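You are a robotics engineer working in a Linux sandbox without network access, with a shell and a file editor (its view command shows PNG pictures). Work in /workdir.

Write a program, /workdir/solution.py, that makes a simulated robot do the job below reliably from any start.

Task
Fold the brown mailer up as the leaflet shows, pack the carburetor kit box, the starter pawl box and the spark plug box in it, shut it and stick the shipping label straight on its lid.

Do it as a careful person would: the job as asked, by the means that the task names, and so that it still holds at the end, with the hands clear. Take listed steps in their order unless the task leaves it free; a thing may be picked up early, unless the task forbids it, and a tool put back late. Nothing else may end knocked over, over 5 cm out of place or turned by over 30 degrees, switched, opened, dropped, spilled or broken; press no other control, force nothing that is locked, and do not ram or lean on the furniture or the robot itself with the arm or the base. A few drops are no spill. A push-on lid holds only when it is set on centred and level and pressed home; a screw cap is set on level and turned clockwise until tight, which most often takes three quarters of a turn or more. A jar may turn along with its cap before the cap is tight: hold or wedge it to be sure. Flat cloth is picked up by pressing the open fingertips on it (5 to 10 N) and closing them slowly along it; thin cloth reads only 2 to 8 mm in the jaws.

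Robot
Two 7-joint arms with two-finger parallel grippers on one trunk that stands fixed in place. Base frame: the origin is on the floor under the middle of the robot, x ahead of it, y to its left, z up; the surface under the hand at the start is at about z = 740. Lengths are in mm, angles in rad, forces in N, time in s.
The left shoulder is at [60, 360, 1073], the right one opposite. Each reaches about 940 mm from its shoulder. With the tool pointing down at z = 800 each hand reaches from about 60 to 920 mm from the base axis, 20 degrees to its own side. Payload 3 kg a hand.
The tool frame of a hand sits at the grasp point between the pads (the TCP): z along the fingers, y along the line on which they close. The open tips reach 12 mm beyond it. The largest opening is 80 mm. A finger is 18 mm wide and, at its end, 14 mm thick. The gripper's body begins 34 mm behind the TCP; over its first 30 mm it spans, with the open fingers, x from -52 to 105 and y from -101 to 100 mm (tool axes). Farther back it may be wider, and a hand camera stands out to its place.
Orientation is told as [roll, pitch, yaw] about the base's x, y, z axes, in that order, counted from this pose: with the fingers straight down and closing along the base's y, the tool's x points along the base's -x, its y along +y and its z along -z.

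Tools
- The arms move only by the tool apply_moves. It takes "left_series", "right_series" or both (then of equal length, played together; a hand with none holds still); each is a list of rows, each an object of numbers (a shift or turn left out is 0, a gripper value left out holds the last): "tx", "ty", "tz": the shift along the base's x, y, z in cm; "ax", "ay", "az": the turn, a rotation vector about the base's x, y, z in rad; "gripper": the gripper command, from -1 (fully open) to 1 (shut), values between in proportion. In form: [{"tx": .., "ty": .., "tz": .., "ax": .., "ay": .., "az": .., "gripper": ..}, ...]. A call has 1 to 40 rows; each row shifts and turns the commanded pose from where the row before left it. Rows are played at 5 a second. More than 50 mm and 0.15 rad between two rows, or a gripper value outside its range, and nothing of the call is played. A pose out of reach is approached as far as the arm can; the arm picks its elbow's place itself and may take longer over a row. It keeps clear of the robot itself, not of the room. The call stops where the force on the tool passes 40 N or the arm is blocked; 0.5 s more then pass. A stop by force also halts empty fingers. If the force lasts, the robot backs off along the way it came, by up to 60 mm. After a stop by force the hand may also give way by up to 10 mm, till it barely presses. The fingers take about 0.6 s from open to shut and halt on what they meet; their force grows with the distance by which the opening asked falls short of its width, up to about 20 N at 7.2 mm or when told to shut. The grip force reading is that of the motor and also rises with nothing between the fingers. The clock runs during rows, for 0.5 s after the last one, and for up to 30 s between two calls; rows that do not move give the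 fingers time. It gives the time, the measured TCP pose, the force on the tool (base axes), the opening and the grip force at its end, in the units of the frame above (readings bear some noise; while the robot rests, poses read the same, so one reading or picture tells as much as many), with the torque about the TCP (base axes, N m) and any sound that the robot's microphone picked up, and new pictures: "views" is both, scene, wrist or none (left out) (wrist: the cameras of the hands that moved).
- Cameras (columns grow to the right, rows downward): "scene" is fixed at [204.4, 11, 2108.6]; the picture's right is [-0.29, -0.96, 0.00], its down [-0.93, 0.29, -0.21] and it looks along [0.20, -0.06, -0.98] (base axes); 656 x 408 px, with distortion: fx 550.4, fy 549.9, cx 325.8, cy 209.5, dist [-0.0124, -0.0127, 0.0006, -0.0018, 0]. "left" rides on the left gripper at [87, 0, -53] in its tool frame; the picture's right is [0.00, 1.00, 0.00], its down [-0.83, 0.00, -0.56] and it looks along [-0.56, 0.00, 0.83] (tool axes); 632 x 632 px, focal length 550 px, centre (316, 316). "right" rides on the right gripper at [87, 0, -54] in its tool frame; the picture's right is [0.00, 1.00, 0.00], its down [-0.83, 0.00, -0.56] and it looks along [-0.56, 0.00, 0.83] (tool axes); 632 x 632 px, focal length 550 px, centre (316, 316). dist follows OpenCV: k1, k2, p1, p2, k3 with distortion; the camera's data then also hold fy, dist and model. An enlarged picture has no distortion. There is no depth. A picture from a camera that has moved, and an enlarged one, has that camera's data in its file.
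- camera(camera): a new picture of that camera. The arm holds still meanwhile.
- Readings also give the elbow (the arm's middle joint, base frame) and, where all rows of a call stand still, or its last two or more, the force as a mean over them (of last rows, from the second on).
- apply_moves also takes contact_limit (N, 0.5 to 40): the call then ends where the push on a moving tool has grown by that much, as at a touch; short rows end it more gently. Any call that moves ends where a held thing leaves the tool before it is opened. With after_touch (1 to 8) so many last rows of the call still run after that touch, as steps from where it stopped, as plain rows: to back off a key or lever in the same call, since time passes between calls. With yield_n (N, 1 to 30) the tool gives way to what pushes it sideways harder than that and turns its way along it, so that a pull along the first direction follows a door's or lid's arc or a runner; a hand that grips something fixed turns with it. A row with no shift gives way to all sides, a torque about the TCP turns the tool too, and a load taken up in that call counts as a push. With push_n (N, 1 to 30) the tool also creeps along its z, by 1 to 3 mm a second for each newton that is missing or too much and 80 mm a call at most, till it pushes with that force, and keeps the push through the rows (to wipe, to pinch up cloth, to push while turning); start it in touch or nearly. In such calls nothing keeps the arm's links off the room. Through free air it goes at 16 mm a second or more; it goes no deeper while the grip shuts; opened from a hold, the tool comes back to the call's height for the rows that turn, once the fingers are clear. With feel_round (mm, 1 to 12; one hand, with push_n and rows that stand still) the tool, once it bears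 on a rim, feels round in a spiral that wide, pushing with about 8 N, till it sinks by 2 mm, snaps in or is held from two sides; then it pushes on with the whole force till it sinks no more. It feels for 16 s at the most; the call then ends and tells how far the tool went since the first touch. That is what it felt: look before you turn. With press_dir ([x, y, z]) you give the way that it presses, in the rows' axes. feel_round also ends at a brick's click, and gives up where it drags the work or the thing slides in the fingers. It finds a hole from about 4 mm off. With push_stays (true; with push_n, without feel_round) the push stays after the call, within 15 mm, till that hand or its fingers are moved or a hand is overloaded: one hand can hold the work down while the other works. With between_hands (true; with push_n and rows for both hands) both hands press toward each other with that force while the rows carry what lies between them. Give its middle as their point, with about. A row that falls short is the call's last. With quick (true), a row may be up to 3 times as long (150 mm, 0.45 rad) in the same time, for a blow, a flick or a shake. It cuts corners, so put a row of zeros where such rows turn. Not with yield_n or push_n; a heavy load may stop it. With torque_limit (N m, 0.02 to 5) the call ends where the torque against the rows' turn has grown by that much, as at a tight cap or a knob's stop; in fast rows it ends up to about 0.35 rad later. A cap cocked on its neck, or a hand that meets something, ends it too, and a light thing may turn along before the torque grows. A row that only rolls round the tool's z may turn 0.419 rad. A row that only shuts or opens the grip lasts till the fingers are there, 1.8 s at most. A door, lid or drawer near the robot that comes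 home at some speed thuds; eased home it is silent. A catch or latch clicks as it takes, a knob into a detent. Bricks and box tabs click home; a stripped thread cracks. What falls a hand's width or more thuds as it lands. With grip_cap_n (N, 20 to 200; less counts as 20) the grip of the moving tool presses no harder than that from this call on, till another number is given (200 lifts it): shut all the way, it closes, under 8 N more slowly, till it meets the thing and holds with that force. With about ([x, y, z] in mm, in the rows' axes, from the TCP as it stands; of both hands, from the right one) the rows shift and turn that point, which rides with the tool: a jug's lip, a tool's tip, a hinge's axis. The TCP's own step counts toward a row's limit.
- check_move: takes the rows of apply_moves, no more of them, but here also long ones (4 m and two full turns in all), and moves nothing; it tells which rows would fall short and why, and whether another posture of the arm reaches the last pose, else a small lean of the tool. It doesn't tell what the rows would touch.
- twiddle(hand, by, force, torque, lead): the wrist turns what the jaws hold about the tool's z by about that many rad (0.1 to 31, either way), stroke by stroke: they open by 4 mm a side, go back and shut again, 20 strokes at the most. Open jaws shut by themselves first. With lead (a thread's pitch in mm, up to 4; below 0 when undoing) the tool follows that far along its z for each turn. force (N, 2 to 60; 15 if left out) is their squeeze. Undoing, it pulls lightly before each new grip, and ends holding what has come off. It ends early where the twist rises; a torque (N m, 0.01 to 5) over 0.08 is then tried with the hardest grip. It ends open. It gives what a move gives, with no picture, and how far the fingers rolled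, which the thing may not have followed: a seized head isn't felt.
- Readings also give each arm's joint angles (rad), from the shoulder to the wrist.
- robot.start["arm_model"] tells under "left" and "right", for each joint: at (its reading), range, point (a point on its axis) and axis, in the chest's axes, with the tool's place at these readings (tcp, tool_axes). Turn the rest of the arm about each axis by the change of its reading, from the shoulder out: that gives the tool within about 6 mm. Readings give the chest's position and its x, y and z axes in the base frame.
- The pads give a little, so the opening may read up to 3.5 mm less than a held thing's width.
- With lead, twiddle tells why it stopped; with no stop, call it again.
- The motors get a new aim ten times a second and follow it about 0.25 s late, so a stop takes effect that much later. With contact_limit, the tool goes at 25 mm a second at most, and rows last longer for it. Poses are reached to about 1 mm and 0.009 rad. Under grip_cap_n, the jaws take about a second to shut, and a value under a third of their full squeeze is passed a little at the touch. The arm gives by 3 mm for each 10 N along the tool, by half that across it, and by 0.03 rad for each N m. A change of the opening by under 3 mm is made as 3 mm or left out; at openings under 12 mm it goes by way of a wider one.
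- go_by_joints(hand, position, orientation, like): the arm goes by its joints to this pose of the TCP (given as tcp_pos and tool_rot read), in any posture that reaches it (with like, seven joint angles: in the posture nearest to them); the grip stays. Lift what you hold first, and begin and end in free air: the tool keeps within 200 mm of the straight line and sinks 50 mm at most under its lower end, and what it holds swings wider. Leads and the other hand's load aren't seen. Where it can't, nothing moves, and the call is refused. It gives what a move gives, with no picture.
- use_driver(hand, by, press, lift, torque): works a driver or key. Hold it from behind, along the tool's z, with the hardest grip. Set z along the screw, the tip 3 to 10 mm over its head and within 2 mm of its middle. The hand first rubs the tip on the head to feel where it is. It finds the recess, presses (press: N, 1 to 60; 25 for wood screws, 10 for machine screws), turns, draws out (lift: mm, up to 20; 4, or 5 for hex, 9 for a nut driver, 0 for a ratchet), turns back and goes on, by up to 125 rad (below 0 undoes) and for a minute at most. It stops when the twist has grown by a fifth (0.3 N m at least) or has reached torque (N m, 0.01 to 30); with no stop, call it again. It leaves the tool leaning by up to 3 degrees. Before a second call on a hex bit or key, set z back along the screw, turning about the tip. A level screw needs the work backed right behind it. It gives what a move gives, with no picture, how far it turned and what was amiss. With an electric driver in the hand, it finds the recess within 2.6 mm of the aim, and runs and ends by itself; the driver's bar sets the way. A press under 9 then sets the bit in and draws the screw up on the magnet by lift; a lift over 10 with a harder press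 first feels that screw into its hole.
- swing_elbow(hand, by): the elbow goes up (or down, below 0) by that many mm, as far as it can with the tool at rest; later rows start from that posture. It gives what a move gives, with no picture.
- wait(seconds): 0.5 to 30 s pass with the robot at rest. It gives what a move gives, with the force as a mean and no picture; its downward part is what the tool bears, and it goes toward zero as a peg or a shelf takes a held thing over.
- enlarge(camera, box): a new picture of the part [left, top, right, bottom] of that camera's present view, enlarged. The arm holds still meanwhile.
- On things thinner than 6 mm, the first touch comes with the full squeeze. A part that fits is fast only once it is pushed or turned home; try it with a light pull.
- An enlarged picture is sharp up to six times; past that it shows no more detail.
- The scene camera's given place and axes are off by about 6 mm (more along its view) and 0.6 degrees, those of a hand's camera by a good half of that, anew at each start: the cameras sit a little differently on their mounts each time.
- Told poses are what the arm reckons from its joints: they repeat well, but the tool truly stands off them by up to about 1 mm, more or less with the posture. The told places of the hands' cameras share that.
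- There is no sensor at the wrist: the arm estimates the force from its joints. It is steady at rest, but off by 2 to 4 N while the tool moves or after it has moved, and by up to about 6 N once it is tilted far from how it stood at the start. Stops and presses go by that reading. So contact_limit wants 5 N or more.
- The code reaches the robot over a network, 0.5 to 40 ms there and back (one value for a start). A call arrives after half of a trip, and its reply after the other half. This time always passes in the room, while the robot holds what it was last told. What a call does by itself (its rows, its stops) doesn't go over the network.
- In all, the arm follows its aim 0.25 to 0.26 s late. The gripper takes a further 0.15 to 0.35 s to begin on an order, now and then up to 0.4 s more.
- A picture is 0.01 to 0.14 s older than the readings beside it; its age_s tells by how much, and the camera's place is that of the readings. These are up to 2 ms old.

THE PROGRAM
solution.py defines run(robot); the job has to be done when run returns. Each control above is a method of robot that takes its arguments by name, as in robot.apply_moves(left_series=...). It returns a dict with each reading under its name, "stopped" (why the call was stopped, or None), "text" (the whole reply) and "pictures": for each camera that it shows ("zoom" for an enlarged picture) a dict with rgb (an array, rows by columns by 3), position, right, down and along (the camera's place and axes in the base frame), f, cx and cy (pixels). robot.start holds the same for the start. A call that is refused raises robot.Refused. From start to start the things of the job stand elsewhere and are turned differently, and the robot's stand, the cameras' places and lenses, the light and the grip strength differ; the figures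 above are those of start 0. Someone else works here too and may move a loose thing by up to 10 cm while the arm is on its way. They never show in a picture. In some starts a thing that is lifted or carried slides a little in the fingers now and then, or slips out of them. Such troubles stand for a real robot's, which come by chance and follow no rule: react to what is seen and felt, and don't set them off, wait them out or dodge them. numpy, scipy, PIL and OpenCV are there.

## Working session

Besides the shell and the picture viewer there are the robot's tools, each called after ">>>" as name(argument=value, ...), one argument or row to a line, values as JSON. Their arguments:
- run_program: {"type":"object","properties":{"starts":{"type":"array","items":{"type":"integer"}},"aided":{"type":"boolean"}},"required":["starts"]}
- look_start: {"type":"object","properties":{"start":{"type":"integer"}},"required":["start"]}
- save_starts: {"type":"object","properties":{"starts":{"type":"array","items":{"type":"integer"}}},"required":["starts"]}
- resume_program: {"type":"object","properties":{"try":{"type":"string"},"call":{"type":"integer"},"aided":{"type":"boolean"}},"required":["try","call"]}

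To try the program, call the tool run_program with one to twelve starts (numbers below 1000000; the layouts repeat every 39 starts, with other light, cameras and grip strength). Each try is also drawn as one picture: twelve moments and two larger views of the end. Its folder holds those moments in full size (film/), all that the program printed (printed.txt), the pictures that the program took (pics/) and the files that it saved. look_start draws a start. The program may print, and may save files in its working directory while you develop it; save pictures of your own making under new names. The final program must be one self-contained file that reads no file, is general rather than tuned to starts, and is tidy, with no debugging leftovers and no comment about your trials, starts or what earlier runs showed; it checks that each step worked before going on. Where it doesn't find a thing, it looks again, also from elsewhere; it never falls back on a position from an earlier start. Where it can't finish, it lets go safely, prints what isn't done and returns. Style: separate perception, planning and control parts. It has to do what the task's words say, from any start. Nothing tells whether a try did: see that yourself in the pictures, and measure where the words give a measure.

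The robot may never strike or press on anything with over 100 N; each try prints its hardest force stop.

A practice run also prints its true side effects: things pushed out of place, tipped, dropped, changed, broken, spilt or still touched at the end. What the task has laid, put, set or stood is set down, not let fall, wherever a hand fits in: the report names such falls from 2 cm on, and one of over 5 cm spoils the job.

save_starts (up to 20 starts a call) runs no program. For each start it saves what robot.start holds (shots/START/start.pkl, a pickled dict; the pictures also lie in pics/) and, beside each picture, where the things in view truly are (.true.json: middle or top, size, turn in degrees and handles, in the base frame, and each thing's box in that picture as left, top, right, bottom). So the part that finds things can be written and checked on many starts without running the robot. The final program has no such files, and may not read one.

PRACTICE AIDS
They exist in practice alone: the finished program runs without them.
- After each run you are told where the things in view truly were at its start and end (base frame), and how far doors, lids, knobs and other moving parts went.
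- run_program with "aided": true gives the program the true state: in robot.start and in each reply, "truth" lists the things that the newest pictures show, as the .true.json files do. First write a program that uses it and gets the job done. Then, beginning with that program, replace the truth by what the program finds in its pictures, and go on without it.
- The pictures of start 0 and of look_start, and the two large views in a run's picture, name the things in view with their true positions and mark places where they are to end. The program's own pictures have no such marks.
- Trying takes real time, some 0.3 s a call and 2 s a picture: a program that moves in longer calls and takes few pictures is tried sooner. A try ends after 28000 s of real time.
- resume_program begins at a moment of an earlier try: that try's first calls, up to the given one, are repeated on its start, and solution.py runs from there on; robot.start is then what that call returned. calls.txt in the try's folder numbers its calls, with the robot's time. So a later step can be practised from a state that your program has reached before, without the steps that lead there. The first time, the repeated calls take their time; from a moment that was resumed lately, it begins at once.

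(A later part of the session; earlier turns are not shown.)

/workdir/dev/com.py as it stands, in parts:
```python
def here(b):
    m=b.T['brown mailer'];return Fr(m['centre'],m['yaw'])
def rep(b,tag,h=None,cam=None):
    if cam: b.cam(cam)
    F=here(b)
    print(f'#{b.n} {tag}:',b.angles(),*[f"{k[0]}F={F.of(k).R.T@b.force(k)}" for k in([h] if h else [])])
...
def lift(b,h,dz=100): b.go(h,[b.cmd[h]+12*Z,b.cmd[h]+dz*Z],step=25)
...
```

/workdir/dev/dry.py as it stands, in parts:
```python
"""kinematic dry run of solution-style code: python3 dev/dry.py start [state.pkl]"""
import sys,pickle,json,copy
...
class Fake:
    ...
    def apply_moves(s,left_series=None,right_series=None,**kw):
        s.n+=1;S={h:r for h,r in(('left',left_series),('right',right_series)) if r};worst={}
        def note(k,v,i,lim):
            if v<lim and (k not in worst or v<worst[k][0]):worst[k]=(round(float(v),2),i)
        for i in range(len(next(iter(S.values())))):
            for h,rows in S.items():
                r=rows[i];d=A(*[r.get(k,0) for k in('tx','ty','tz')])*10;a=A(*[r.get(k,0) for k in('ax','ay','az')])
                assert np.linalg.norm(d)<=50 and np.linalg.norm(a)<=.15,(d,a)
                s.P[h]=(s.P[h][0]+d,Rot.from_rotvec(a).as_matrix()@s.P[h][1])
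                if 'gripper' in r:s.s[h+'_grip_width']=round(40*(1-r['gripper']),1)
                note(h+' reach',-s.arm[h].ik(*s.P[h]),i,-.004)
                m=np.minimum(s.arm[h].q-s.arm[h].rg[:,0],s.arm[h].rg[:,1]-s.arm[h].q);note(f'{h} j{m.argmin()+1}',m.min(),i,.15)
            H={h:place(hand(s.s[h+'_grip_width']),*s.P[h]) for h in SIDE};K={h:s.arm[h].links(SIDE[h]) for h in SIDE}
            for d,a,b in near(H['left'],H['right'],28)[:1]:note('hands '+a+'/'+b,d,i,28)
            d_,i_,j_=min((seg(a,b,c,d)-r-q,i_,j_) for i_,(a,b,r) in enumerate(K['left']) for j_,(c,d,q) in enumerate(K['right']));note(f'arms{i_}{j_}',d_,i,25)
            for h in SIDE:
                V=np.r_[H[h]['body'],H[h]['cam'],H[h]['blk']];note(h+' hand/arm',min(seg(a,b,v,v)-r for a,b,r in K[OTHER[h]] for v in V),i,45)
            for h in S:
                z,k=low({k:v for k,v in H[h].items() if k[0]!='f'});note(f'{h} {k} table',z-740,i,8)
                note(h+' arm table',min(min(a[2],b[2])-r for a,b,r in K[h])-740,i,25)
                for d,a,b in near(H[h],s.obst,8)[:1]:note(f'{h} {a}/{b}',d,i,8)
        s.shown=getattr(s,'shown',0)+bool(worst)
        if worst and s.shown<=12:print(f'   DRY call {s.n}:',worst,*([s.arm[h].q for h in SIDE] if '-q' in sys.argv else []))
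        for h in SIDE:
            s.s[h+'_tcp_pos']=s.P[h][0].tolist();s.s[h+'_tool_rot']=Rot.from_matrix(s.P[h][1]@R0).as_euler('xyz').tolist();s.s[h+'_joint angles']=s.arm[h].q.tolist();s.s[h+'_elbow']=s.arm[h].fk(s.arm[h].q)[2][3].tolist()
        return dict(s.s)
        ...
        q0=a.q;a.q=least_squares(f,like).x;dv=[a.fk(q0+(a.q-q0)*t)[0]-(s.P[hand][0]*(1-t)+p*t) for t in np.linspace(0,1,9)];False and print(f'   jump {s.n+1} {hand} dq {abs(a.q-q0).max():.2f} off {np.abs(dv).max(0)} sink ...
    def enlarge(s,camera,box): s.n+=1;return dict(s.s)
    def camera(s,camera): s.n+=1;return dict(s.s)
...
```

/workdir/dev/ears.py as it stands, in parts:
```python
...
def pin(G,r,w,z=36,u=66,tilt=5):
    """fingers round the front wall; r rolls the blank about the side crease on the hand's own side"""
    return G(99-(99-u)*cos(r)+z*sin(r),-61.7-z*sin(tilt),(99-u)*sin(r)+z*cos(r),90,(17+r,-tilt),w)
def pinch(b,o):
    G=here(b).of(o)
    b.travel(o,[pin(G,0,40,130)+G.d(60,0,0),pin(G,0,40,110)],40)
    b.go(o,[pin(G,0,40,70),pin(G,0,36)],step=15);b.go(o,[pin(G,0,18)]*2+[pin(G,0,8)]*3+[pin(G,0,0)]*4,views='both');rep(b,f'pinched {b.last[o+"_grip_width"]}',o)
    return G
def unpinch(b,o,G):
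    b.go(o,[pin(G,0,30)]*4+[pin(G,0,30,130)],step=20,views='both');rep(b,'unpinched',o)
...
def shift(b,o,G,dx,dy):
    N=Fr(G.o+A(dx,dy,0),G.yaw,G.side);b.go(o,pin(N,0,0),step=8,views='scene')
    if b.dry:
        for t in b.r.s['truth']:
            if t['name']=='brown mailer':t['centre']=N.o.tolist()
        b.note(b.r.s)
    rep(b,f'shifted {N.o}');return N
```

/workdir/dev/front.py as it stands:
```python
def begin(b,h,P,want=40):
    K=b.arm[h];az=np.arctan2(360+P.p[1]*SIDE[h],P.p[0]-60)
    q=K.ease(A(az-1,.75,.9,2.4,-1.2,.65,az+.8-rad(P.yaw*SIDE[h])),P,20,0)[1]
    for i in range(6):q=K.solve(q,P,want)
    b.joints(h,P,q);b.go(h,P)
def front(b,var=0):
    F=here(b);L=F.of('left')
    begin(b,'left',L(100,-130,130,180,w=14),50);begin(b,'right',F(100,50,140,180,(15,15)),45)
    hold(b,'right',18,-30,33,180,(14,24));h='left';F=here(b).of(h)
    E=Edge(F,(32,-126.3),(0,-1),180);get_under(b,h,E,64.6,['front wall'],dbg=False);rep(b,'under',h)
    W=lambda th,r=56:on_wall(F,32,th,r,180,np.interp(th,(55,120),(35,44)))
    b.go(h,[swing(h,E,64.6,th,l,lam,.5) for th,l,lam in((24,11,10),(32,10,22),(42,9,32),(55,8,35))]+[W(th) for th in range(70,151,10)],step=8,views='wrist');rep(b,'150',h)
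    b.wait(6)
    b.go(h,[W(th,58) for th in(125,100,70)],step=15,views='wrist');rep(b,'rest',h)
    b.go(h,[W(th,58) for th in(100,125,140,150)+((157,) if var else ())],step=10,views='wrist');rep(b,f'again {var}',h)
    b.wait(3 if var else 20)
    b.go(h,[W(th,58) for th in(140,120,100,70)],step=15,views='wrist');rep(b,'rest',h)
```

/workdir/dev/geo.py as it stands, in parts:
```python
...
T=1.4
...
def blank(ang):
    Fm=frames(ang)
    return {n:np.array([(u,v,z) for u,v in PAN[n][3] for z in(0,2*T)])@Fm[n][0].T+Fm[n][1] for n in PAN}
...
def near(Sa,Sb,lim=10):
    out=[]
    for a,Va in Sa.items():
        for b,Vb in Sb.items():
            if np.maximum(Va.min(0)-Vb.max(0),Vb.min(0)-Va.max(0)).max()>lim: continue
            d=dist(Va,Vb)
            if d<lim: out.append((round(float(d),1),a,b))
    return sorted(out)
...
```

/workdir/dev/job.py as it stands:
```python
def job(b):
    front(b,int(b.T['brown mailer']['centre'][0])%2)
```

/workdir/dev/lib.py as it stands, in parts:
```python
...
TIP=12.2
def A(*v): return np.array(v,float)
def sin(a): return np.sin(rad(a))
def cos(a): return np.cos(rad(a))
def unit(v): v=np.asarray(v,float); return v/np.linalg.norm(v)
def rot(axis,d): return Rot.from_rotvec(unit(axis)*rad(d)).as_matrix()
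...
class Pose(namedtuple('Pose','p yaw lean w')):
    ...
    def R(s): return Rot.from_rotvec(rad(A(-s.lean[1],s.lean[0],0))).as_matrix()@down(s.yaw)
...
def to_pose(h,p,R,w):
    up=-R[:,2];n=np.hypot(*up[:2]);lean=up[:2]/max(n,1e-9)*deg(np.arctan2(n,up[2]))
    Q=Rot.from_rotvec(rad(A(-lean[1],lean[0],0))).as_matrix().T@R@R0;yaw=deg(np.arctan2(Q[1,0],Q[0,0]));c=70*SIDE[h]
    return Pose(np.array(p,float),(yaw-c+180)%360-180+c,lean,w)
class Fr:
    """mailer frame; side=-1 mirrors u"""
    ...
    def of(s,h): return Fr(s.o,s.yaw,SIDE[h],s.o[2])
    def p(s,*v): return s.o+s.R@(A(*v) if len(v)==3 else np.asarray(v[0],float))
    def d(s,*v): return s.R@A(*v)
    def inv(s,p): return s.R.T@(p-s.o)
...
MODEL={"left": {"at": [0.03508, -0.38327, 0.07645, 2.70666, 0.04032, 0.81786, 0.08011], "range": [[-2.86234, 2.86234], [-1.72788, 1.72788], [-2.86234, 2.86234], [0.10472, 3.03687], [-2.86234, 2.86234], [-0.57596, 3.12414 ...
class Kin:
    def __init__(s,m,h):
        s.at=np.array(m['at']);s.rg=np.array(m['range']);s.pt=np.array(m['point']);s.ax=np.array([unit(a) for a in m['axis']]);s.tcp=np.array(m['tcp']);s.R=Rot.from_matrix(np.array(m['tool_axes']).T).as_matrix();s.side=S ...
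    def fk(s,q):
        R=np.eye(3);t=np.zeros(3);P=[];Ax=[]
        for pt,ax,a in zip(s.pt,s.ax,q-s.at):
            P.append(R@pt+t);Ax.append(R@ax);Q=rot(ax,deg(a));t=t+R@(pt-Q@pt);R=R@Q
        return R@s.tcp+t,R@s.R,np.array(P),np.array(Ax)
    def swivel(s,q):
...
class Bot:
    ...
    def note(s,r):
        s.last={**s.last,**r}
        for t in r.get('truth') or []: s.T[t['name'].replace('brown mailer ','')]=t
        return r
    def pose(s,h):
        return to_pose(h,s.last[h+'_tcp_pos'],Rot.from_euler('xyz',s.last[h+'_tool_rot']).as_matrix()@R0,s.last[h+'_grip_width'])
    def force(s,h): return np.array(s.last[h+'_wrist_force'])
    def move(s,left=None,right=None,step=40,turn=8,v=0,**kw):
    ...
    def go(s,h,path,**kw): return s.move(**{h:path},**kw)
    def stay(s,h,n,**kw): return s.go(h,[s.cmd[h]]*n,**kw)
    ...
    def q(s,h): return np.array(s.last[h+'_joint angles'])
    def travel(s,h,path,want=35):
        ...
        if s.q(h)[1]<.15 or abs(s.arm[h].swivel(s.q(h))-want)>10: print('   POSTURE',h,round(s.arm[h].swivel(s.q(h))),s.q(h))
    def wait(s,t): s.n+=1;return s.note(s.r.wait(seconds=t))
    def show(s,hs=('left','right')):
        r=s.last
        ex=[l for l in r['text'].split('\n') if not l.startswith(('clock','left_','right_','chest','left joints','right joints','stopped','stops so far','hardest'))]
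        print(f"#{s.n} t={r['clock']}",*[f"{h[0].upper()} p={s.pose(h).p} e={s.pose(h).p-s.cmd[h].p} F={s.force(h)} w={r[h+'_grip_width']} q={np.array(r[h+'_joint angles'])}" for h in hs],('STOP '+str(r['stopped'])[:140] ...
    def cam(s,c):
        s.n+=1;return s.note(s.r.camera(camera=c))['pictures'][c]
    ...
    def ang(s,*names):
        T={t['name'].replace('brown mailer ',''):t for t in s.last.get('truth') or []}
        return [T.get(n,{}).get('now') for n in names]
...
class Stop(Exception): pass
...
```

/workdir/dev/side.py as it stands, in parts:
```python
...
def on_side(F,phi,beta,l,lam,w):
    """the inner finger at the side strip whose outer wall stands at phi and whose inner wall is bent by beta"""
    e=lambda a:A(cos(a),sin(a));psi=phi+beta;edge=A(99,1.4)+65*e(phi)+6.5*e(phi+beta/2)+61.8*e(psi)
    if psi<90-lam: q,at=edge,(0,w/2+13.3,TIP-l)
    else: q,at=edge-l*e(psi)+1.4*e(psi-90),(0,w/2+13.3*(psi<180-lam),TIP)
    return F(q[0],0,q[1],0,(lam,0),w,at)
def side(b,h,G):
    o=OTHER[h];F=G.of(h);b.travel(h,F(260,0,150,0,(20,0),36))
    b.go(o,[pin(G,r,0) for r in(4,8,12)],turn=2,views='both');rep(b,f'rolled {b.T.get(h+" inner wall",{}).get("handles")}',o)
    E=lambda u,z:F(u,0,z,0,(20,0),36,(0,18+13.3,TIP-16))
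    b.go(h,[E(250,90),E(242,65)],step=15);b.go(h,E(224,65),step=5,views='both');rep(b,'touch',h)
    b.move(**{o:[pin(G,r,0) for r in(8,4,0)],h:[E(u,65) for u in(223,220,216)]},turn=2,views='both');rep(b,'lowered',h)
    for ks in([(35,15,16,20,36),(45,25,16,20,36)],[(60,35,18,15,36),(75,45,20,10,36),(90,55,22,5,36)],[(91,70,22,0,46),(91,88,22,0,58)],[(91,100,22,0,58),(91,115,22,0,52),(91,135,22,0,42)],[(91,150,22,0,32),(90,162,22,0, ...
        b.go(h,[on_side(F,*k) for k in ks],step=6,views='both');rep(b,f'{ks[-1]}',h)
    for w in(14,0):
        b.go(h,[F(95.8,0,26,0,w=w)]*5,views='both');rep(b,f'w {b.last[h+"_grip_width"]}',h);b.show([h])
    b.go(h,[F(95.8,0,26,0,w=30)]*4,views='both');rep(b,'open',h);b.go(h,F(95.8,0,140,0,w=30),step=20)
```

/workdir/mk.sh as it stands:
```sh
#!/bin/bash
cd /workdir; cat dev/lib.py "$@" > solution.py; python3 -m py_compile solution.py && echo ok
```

View /workdir/v/a.png

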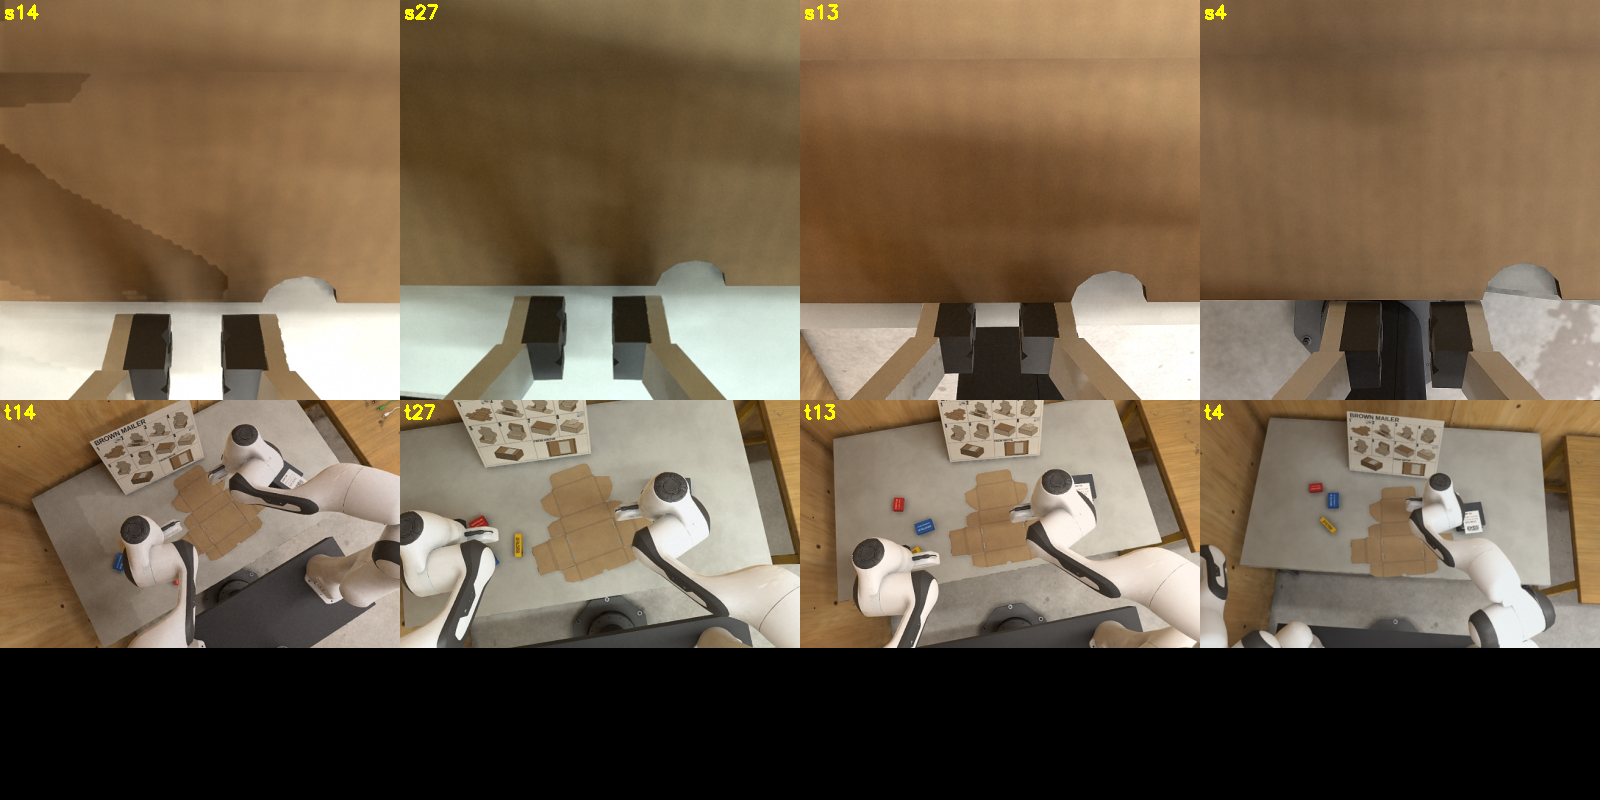

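```bash
cd /workdir && python3 - <<'E'
s=open('dev/lib.py').read()
s=s.replace("class Kin:","""def aim(F,pt,z,y,w,at):
    z=unit(F.d(*z));y=F.d(*y)*F.side;y=unit(y-z*(y@z));R=np.c_[np.cross(y,z),y,z]
    return to_pose('right' if F.side>0 else 'left',F.p(*pt)-R@(A(*at)*A(1,F.side,1)),R,w)
class Kin:""")
s=s.replace("    def wait(s,t)","""    def card(s,F,**ang):
        if s.dry:s.r.set_blank(F,ang)
    def wait(s,t)""")
open('dev/lib.py','w').write(s)
s=open('dev/dry.py').read()
s=s.replace("    def enlarge(","""    def set_blank(s,F,ang):
        s.card={k:v@rot(Z,F.yaw).T+F.o for k,v in blank(ang).items()}
        s.s['truth']=[t for t in s.s['truth'] if not t['name'].startswith('brown mailer')]+[dict(name='brown mailer',centre=F.o.tolist(),yaw=F.yaw)]
    def enlarge(""")
s=s.replace("                for d,a,b in near(H[h],s.obst,8)[:1]","                for d,a,b in near({k:v for k,v in H[h].items() if k[0]!='f'},getattr(s,'card',{}),5)[:1]:note(f'{h} {a}/{b}',d,i,5)\n                for d,a,b in near(H[h],s.obst,8)[:1]")
open('dev/dry.py','w').write(s)
s=open('dev/side.py').read()
s=s[:s.index('def side(b,h,G)')]+'''def ang(b,n,dflt): return dflt if b.dry else b.T[n]['now']
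def raise_side(b,h,G):
    o=OTHER[h];F=G.of(h);b.travel(h,F(255,0,130,0,(20,0),36))
    E=lambda u,z:F(u,0,z,0,(20,0),36,(0,18+13.3,TIP-16))
    b.move(**{o:[pin(G,r,0) for r in(4,8,12,12,12,12)],h:[E(250,z) for z in(110,100,90,80)]+[E(242,65),E(224,65)]},step=10,turn=4)
    b.move(**{o:[pin(G,r,0) for r in(8,4,0)],h:[E(u,65) for u in(223,220,216)]},turn=2)
    b.go(h,[on_side(F,*k) for k in((35,15,16,20,36),(45,25,16,20,36))],step=8,views='wrist');rep(b,'raised',h)
def press_ear(b,o,G):
    th=ang(b,'back wall',68);C=lambda t,dz=0:G(96.5,61.7+60.3*cos(t)-33*sin(t)-2,1.4+60.3*sin(t)+33*cos(t)+dz,0,(0,-8),80,(0,46.6,TIP))
    b.travel(o,[C(th,70)+G.d(0,-25,0),C(th,35)]);b.go(o,C(th,8),step=9);kw=dict(push_n=14,push_stays=True,press_dir=[0,0,-1])
    b.stay(o,7,**kw);d=b.cmd[o].p-C(th).p;b.go(o,[C(t)+d for t in np.linspace(th,92,8)[1:]]+[C(92)+d],views='both',**kw);rep(b,f'ear pressed {d}',o);b.show([o])
def roll_side(b,h,F):
    for ks in([(60,35,18,15,36),(75,45,20,10,36),(86,58,22,5,36),(88,72,22,0,46),(89,88,22,0,56)],[(89,100,22,0,54),(89,115,22,0,48),(89,135,22,0,38)],[(89,150,22,0,30),(89,162,22,0,20)]):
        b.go(h,[on_side(F,*k) for k in ks],step=7,views='wrist');rep(b,f'{ks[-1]}',h)
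        if abs(b.force(h)[2])>20:raise Stop('jam')
    b.go(h,[F(95.8,0,30,0,w=14)]*2+[F(95.8,0,30,0,w=0)]*5,views='wrist');rep(b,f'w {b.last[h+"_grip_width"]}',h);b.show([h])
    b.go(h,[F(95.8,0,z,0,w=0) for z in(28,26,25)],views='wrist');rep(b,'down',h);b.show([h])
    b.go(h,[F(95.8,0,25,0,w=30)]*4,views='wrist');rep(b,'open',h)
    if ang(b,h+' inner wall',90)+ang(b,h+' wall top',90)<168:raise Stop('not locked')
    b.go(h,F(95.8,0,130,0,w=30),step=25)
def sides(b,G):
    st=dict(front=85,back=68,lid=-22,fear=90,bear=90);b.card(G,**st)
    raise_side(b,'right',G);F=G.of('right')
    b.go('right',[on_side(F,*k) for k in((60,30,18,18,36),(80,35,20,12,36),(60,25,18,18,36),(40,18,16,20,36),(32,12,16,20,36))],step=10)
    unpinch(b,'left',G);press_ear(b,'left',here(b).of('left'));st.update(back=90);b.card(G,**st)
    F=here(b);b.go('right',on_side(F,45,25,16,20,36),step=8);roll_side(b,'right',F);st.update(outerR=90,topR=90,innerR=90,back=86);b.card(G,**st)
    lift(b,'left',70);b.travel('left',F.of('left')(255,0,150,0,(20,0),36));b.cam('scene');rep(b,'first side')
    G=pinch(b,'right');G=shift(b,'right',G,10,-60);b.card(G,**st);raise_side(b,'left',G);roll_side(b,'left',G.of('left'));unpinch(b,'right',G)
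'''
open('dev/side.py','w').write(s)
open('dev/close.py','w').write('''BOX=dict(front=88,back=86,fear=90,bear=90,outer=90,top=90,inner=90)
def pack(b):
    h='left';F=here(b);L=F.of(h);b.card(F,lid=-22,**BOX);b.travel('right',F(260,-40,170,60,w=30))
    for n,u in(('carburetor kit box',-42),('starter pawl box',11),('spark plug box',51)):
        t=b.T[n];yaw=(t['yaw']+150)%180-150;w=t['size'][1];z=t['size'][2]-9
        P=lambda dz,w:Pose(A(*t['centre'][:2],740+z+TIP+dz),yaw,A(0,0),w)
        b.travel(h,[b.cmd[h]+L.d(80,0,20),P(110,w+24)]);b.go(h,[P(25,w+24)],step=30);b.go(h,[P(0,w+24)],step=9);b.go(h,[P(0,w-7)]*4+[P(95,w-7)],step=25);print(n,b.last['left_grip_width'],b.force(h))
        Q=lambda z,w,u=u:L(u,4,z,0,(0,0),w)
        b.travel(h,[Q(105,w-7,170),Q(105,w-7)]);b.go(h,Q(42,w-7),step=22);b.go(h,Q(25.5,w-7),step=6);f=b.force(h);b.go(h,[Q(25.5,w+14)]*4+[Q(110,w+14)],step=25,views='wrist');rep(b,f'{f} {F.inv(A(*b.T[n]["centre"]))} {b.T[n]["yaw"]}')
class Lid:
    def __init__(s,wall,a): s.H=A(0,61.7+64.8*cos(wall),1.4+64.8*sin(wall));s.a=a;s.S=A(0,cos(a),sin(a));s.N=A(0,-sin(a),cos(a));s.C=s.H+119*s.S
def flap_pinch(G,D,tau,r,w,u=50,out=15):
    f=A(0,cos(D.a+tau),sin(D.a+tau));n=A(0,-f[2],f[1])
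    return aim(G,D.C+r*f+u*X,-f*cos(out)-X*sin(out),n,w,(0,0,TIP))
def on_wing(F,D,eps,up=0,w=30):
    e=np.clip(eps,0,90);dirs=lambda a:(cos(a)*X+sin(a)*D.N,sin(a)*X-cos(a)*D.N);al,m=dirs(eps);ae,me=dirs(e)
    lam=np.interp(eps,(0,90,150),(18,28,52));z=-cos(lam)*D.S-sin(lam)*ae
    return aim(F,D.H+87.5*X+72*D.S+np.interp(eps,(90,130),(41,46))*al+1.4*m-up*z,z,-me,w,(np.interp(eps,(85,100),(0,-9)),-w/2,TIP))
def lid_of(b): w=ang(b,'back wall',86);return Lid(w,w+ang(b,'lid',-22))
def wing(b,h,tau):
    o=OTHER[h];F=here(b).of(h);G=F.of(o);D=lid_of(b);P=lambda r,w:flap_pinch(G,D,tau,r,w)
    b.travel(o,[P(100,50)+G.d(90,-30,0),P(85,50)],40);b.travel(h,[on_wing(F,D,-18,90)+F.d(40,-20,0),on_wing(F,D,-18,60)],50)
    b.move(**{o:P(30,50),h:on_wing(F,D,-18)},step=15);b.go(o,[P(30,20)]*2+[P(30,0)]*5,views='scene');rep(b,f'flap pinched {b.last[o+"_grip_width"]}',o)
    for es in((0,15,30,45,60,75,90),(105,120,135,150)):
        b.go(h,[on_wing(F,D,e) for e in es],step=9,views='both');rep(b,f'{h} wing {es[-1]}',h)
    b.wait(5);b.go(h,[on_wing(F,D,e) for e in(130,110,90,75)]+[on_wing(F,D,75,70)],step=14,views='both');rep(b,'free',h);return G,D
def hold_rim(b,h,F,n=18):
    P=lambda z:F(95.5,-5,z,90,(22,0),60,(-9,0,TIP))
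    b.travel(h,[P(200)+F.d(60,-30,0),P(110)+F.d(20,-10,0)],40);b.go(h,P(80),step=9);b.stay(h,10,push_n=n,push_stays=True,press_dir=[0,0,-1]);print('rim',b.force(h),F.inv(b.pose(h).p-P(0).p+F.o))
def peg(G,D,tau,beta,w,r=34,up=0,u=15):
    """front fingertip on the flap; the tool lies beta from the lid towards the flap"""
    f=A(0,cos(D.a+tau),sin(D.a+tau));m=A(0,f[2],-f[1]);z=A(0,cos(D.a+180-beta),sin(D.a+180-beta))
    return aim(G,D.C+r*f+1.4*m+u*X-up*z,z,A(0,z[2],-z[1]),w,(0,w/2,TIP))
def shut(b):
    F=here(b);b.card(F,lid=-22,**BOX);tau=ang(b,'tuck flap',0)
    G,D=wing(b,'left',tau);b.card(F,lid=-22,wingL=90,**BOX);b.go('right',[flap_pinch(G,D,tau,30,40)]*4+[flap_pinch(G,D,tau,90,40),flap_pinch(G,D,tau,100,40)+G.d(120,-30,0)],step=25,views='both');rep(b,'let go')
    tau=ang(b,'tuck flap',0);G,D=wing(b,'right',tau);b.card(F,lid=-22,wing=90,**BOX);hold_rim(b,'right',here(b));h='left';wall=ang(b,'back wall',86);b.card(F,lid=-35,wing=90,**BOX)
    path=[(np.interp(t,(0,50),(D.a,47)),t) for t in range(10,111,10)]
    b.go(h,[flap_pinch(G,Lid(wall,a),t,30,0) for a,t in path],views='both');rep(b,'flap turned',h);b.wait(4)
    b.go(h,[flap_pinch(G,Lid(wall,a),t,30,0) for a,t in((49,100),(52,85),(56,68))]);D=Lid(wall,56)
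    b.go(h,[flap_pinch(G,D,68,30,36)]*4+[flap_pinch(G,D,68,85,36)],step=20,views='both');rep(b,'flap free',h)
    G=here(b).of(h);a=wall+ang(b,'lid',-30);tau=ang(b,'tuck flap',65);D=Lid(wall,a);b.card(F,lid=a-wall,wing=90,tuck=tau,**BOX)
    b.travel(h,[peg(G,D,tau,50,70,up=70),peg(G,D,tau,50,70,up=25)],40);b.card(F,lid=90,wing=90,tuck=90,**BOX)
    b.go(h,[peg(G,Lid(wall,a+k),t,be,w) for k,t,be,w in((0,tau,50,70),(5,85,47,62),(12,100,42,54),(20,112,38,46))],step=8,views='both');rep(b,'pegged',h)
    for As in((100,110,120),(130,140,150),(155,160)):
        b.go(h,[peg(G,Lid(wall,x),112,36,43) for x in As],step=9,views='both');rep(b,f'lid {As[-1]}',h)
    P=lambda v,z,lv,w=56:G(15,v,z,90,(0,lv),w,(0,-w/2,TIP));q=G.inv(b.cmd[h].p+b.cmd[h].R@A(0,21.5,TIP));print('back tip',q)
    b.go(h,[P(q[1]-3,q[2]-3,-24),P(-28,80,-10),P(-32,72,0)],step=4,views='both');rep(b,'down',h)
    b.go(h,P(-32,65,0),step=2,views='both');rep(b,'home',h);b.show([h])
    b.go(h,P(-32,130,0),step=20);lift(b,'right',80);b.wait(2);rep(b,'shut',None,'scene')
''')
open('dev/job.py','w').write('''def job(b):
    G=Fr((428,73),-91).of('left')
    if b.dry:
        b.r.log=1;P=pin(G,0,0);Q=G.of('right')(128,-25,145);begin(b,'right',Q+A(0,-200,0));b.go('right',Q);begin(b,'left',P);b.r.shown=0;print('DRY go')
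    sides(b,G);pack(b);shut(b)
''')
E
./mk.sh dev/com.py dev/front.py dev/ears.py dev/side.py dev/close.py dev/job.py; python3 dev/dry.py 24 runs/047_start24/last.pkl -v 2>&1| grep -E -A12 'Traceback' | cut -c1-200;  python3 dev/dry.py 24 runs/047_start24/last.pkl -v 2>&1| grep -E 'DRY|POST|done|Error|^#[0-9]+ [a-z]+ ?[a-z]*:' | sed 's/:.*| .*//' | cut -c1-200 | tr '\n' ';' | sed 's/;   DRY/\nDRY/g'
```

```text
ok
DRY go;#10 raised;#12 unpinched
DRY call 21: {'hands body/body': (20.9, 4)}
DRY call 22: {'hands body/body': (24.5, 0)};#24 down;#25 open;#30 first side;#40 raised;#45 down;#46 open;#48 unpinched
DRY call 57: {'left f+/carburetor kit box': (-3.5, 0)}
DRY call 62: {'left body/topR': (3.9, 2)}
DRY call 63: {'left body/topR': (3.9, 0)}
DRY call 69: {'left f+/starter pawl box': (-3.5, 0)}
DRY call 74: {'left body/topL': (3.9, 2)}
DRY call 75: {'left body/topL': (3.9, 0)}
DRY call 81: {'left f+/spark plug box': (-3.5, 0)}
DRY call 85: {'left body/topL': (3.9, 2)}
DRY call 86: {'left body/topL': (3.9, 0)}
DRY call 96: {'hands body/body': (16.0, 14)};#99 free;#100 let go;#113 free;   POSTURE right 40 [ 2.1 -0.7 -1.9  2.6 -1.1  0.4 -0.4];#121 flap turned;#124 flap free;   POSTURE left -104 [ 0.6  1.7 -1.8  0.6  2.9  3.  -0.1];#141 pegged;#145 down;#146 home;#150 shut;dry done 150 calls {'right': [2.03, -0.75, -1.67, 2.61, -0.92, 0.48, -0.44], 'left': [2.34, 1.45, -1.59, 2.41, 1.48, 1.49, -1.66]};
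```

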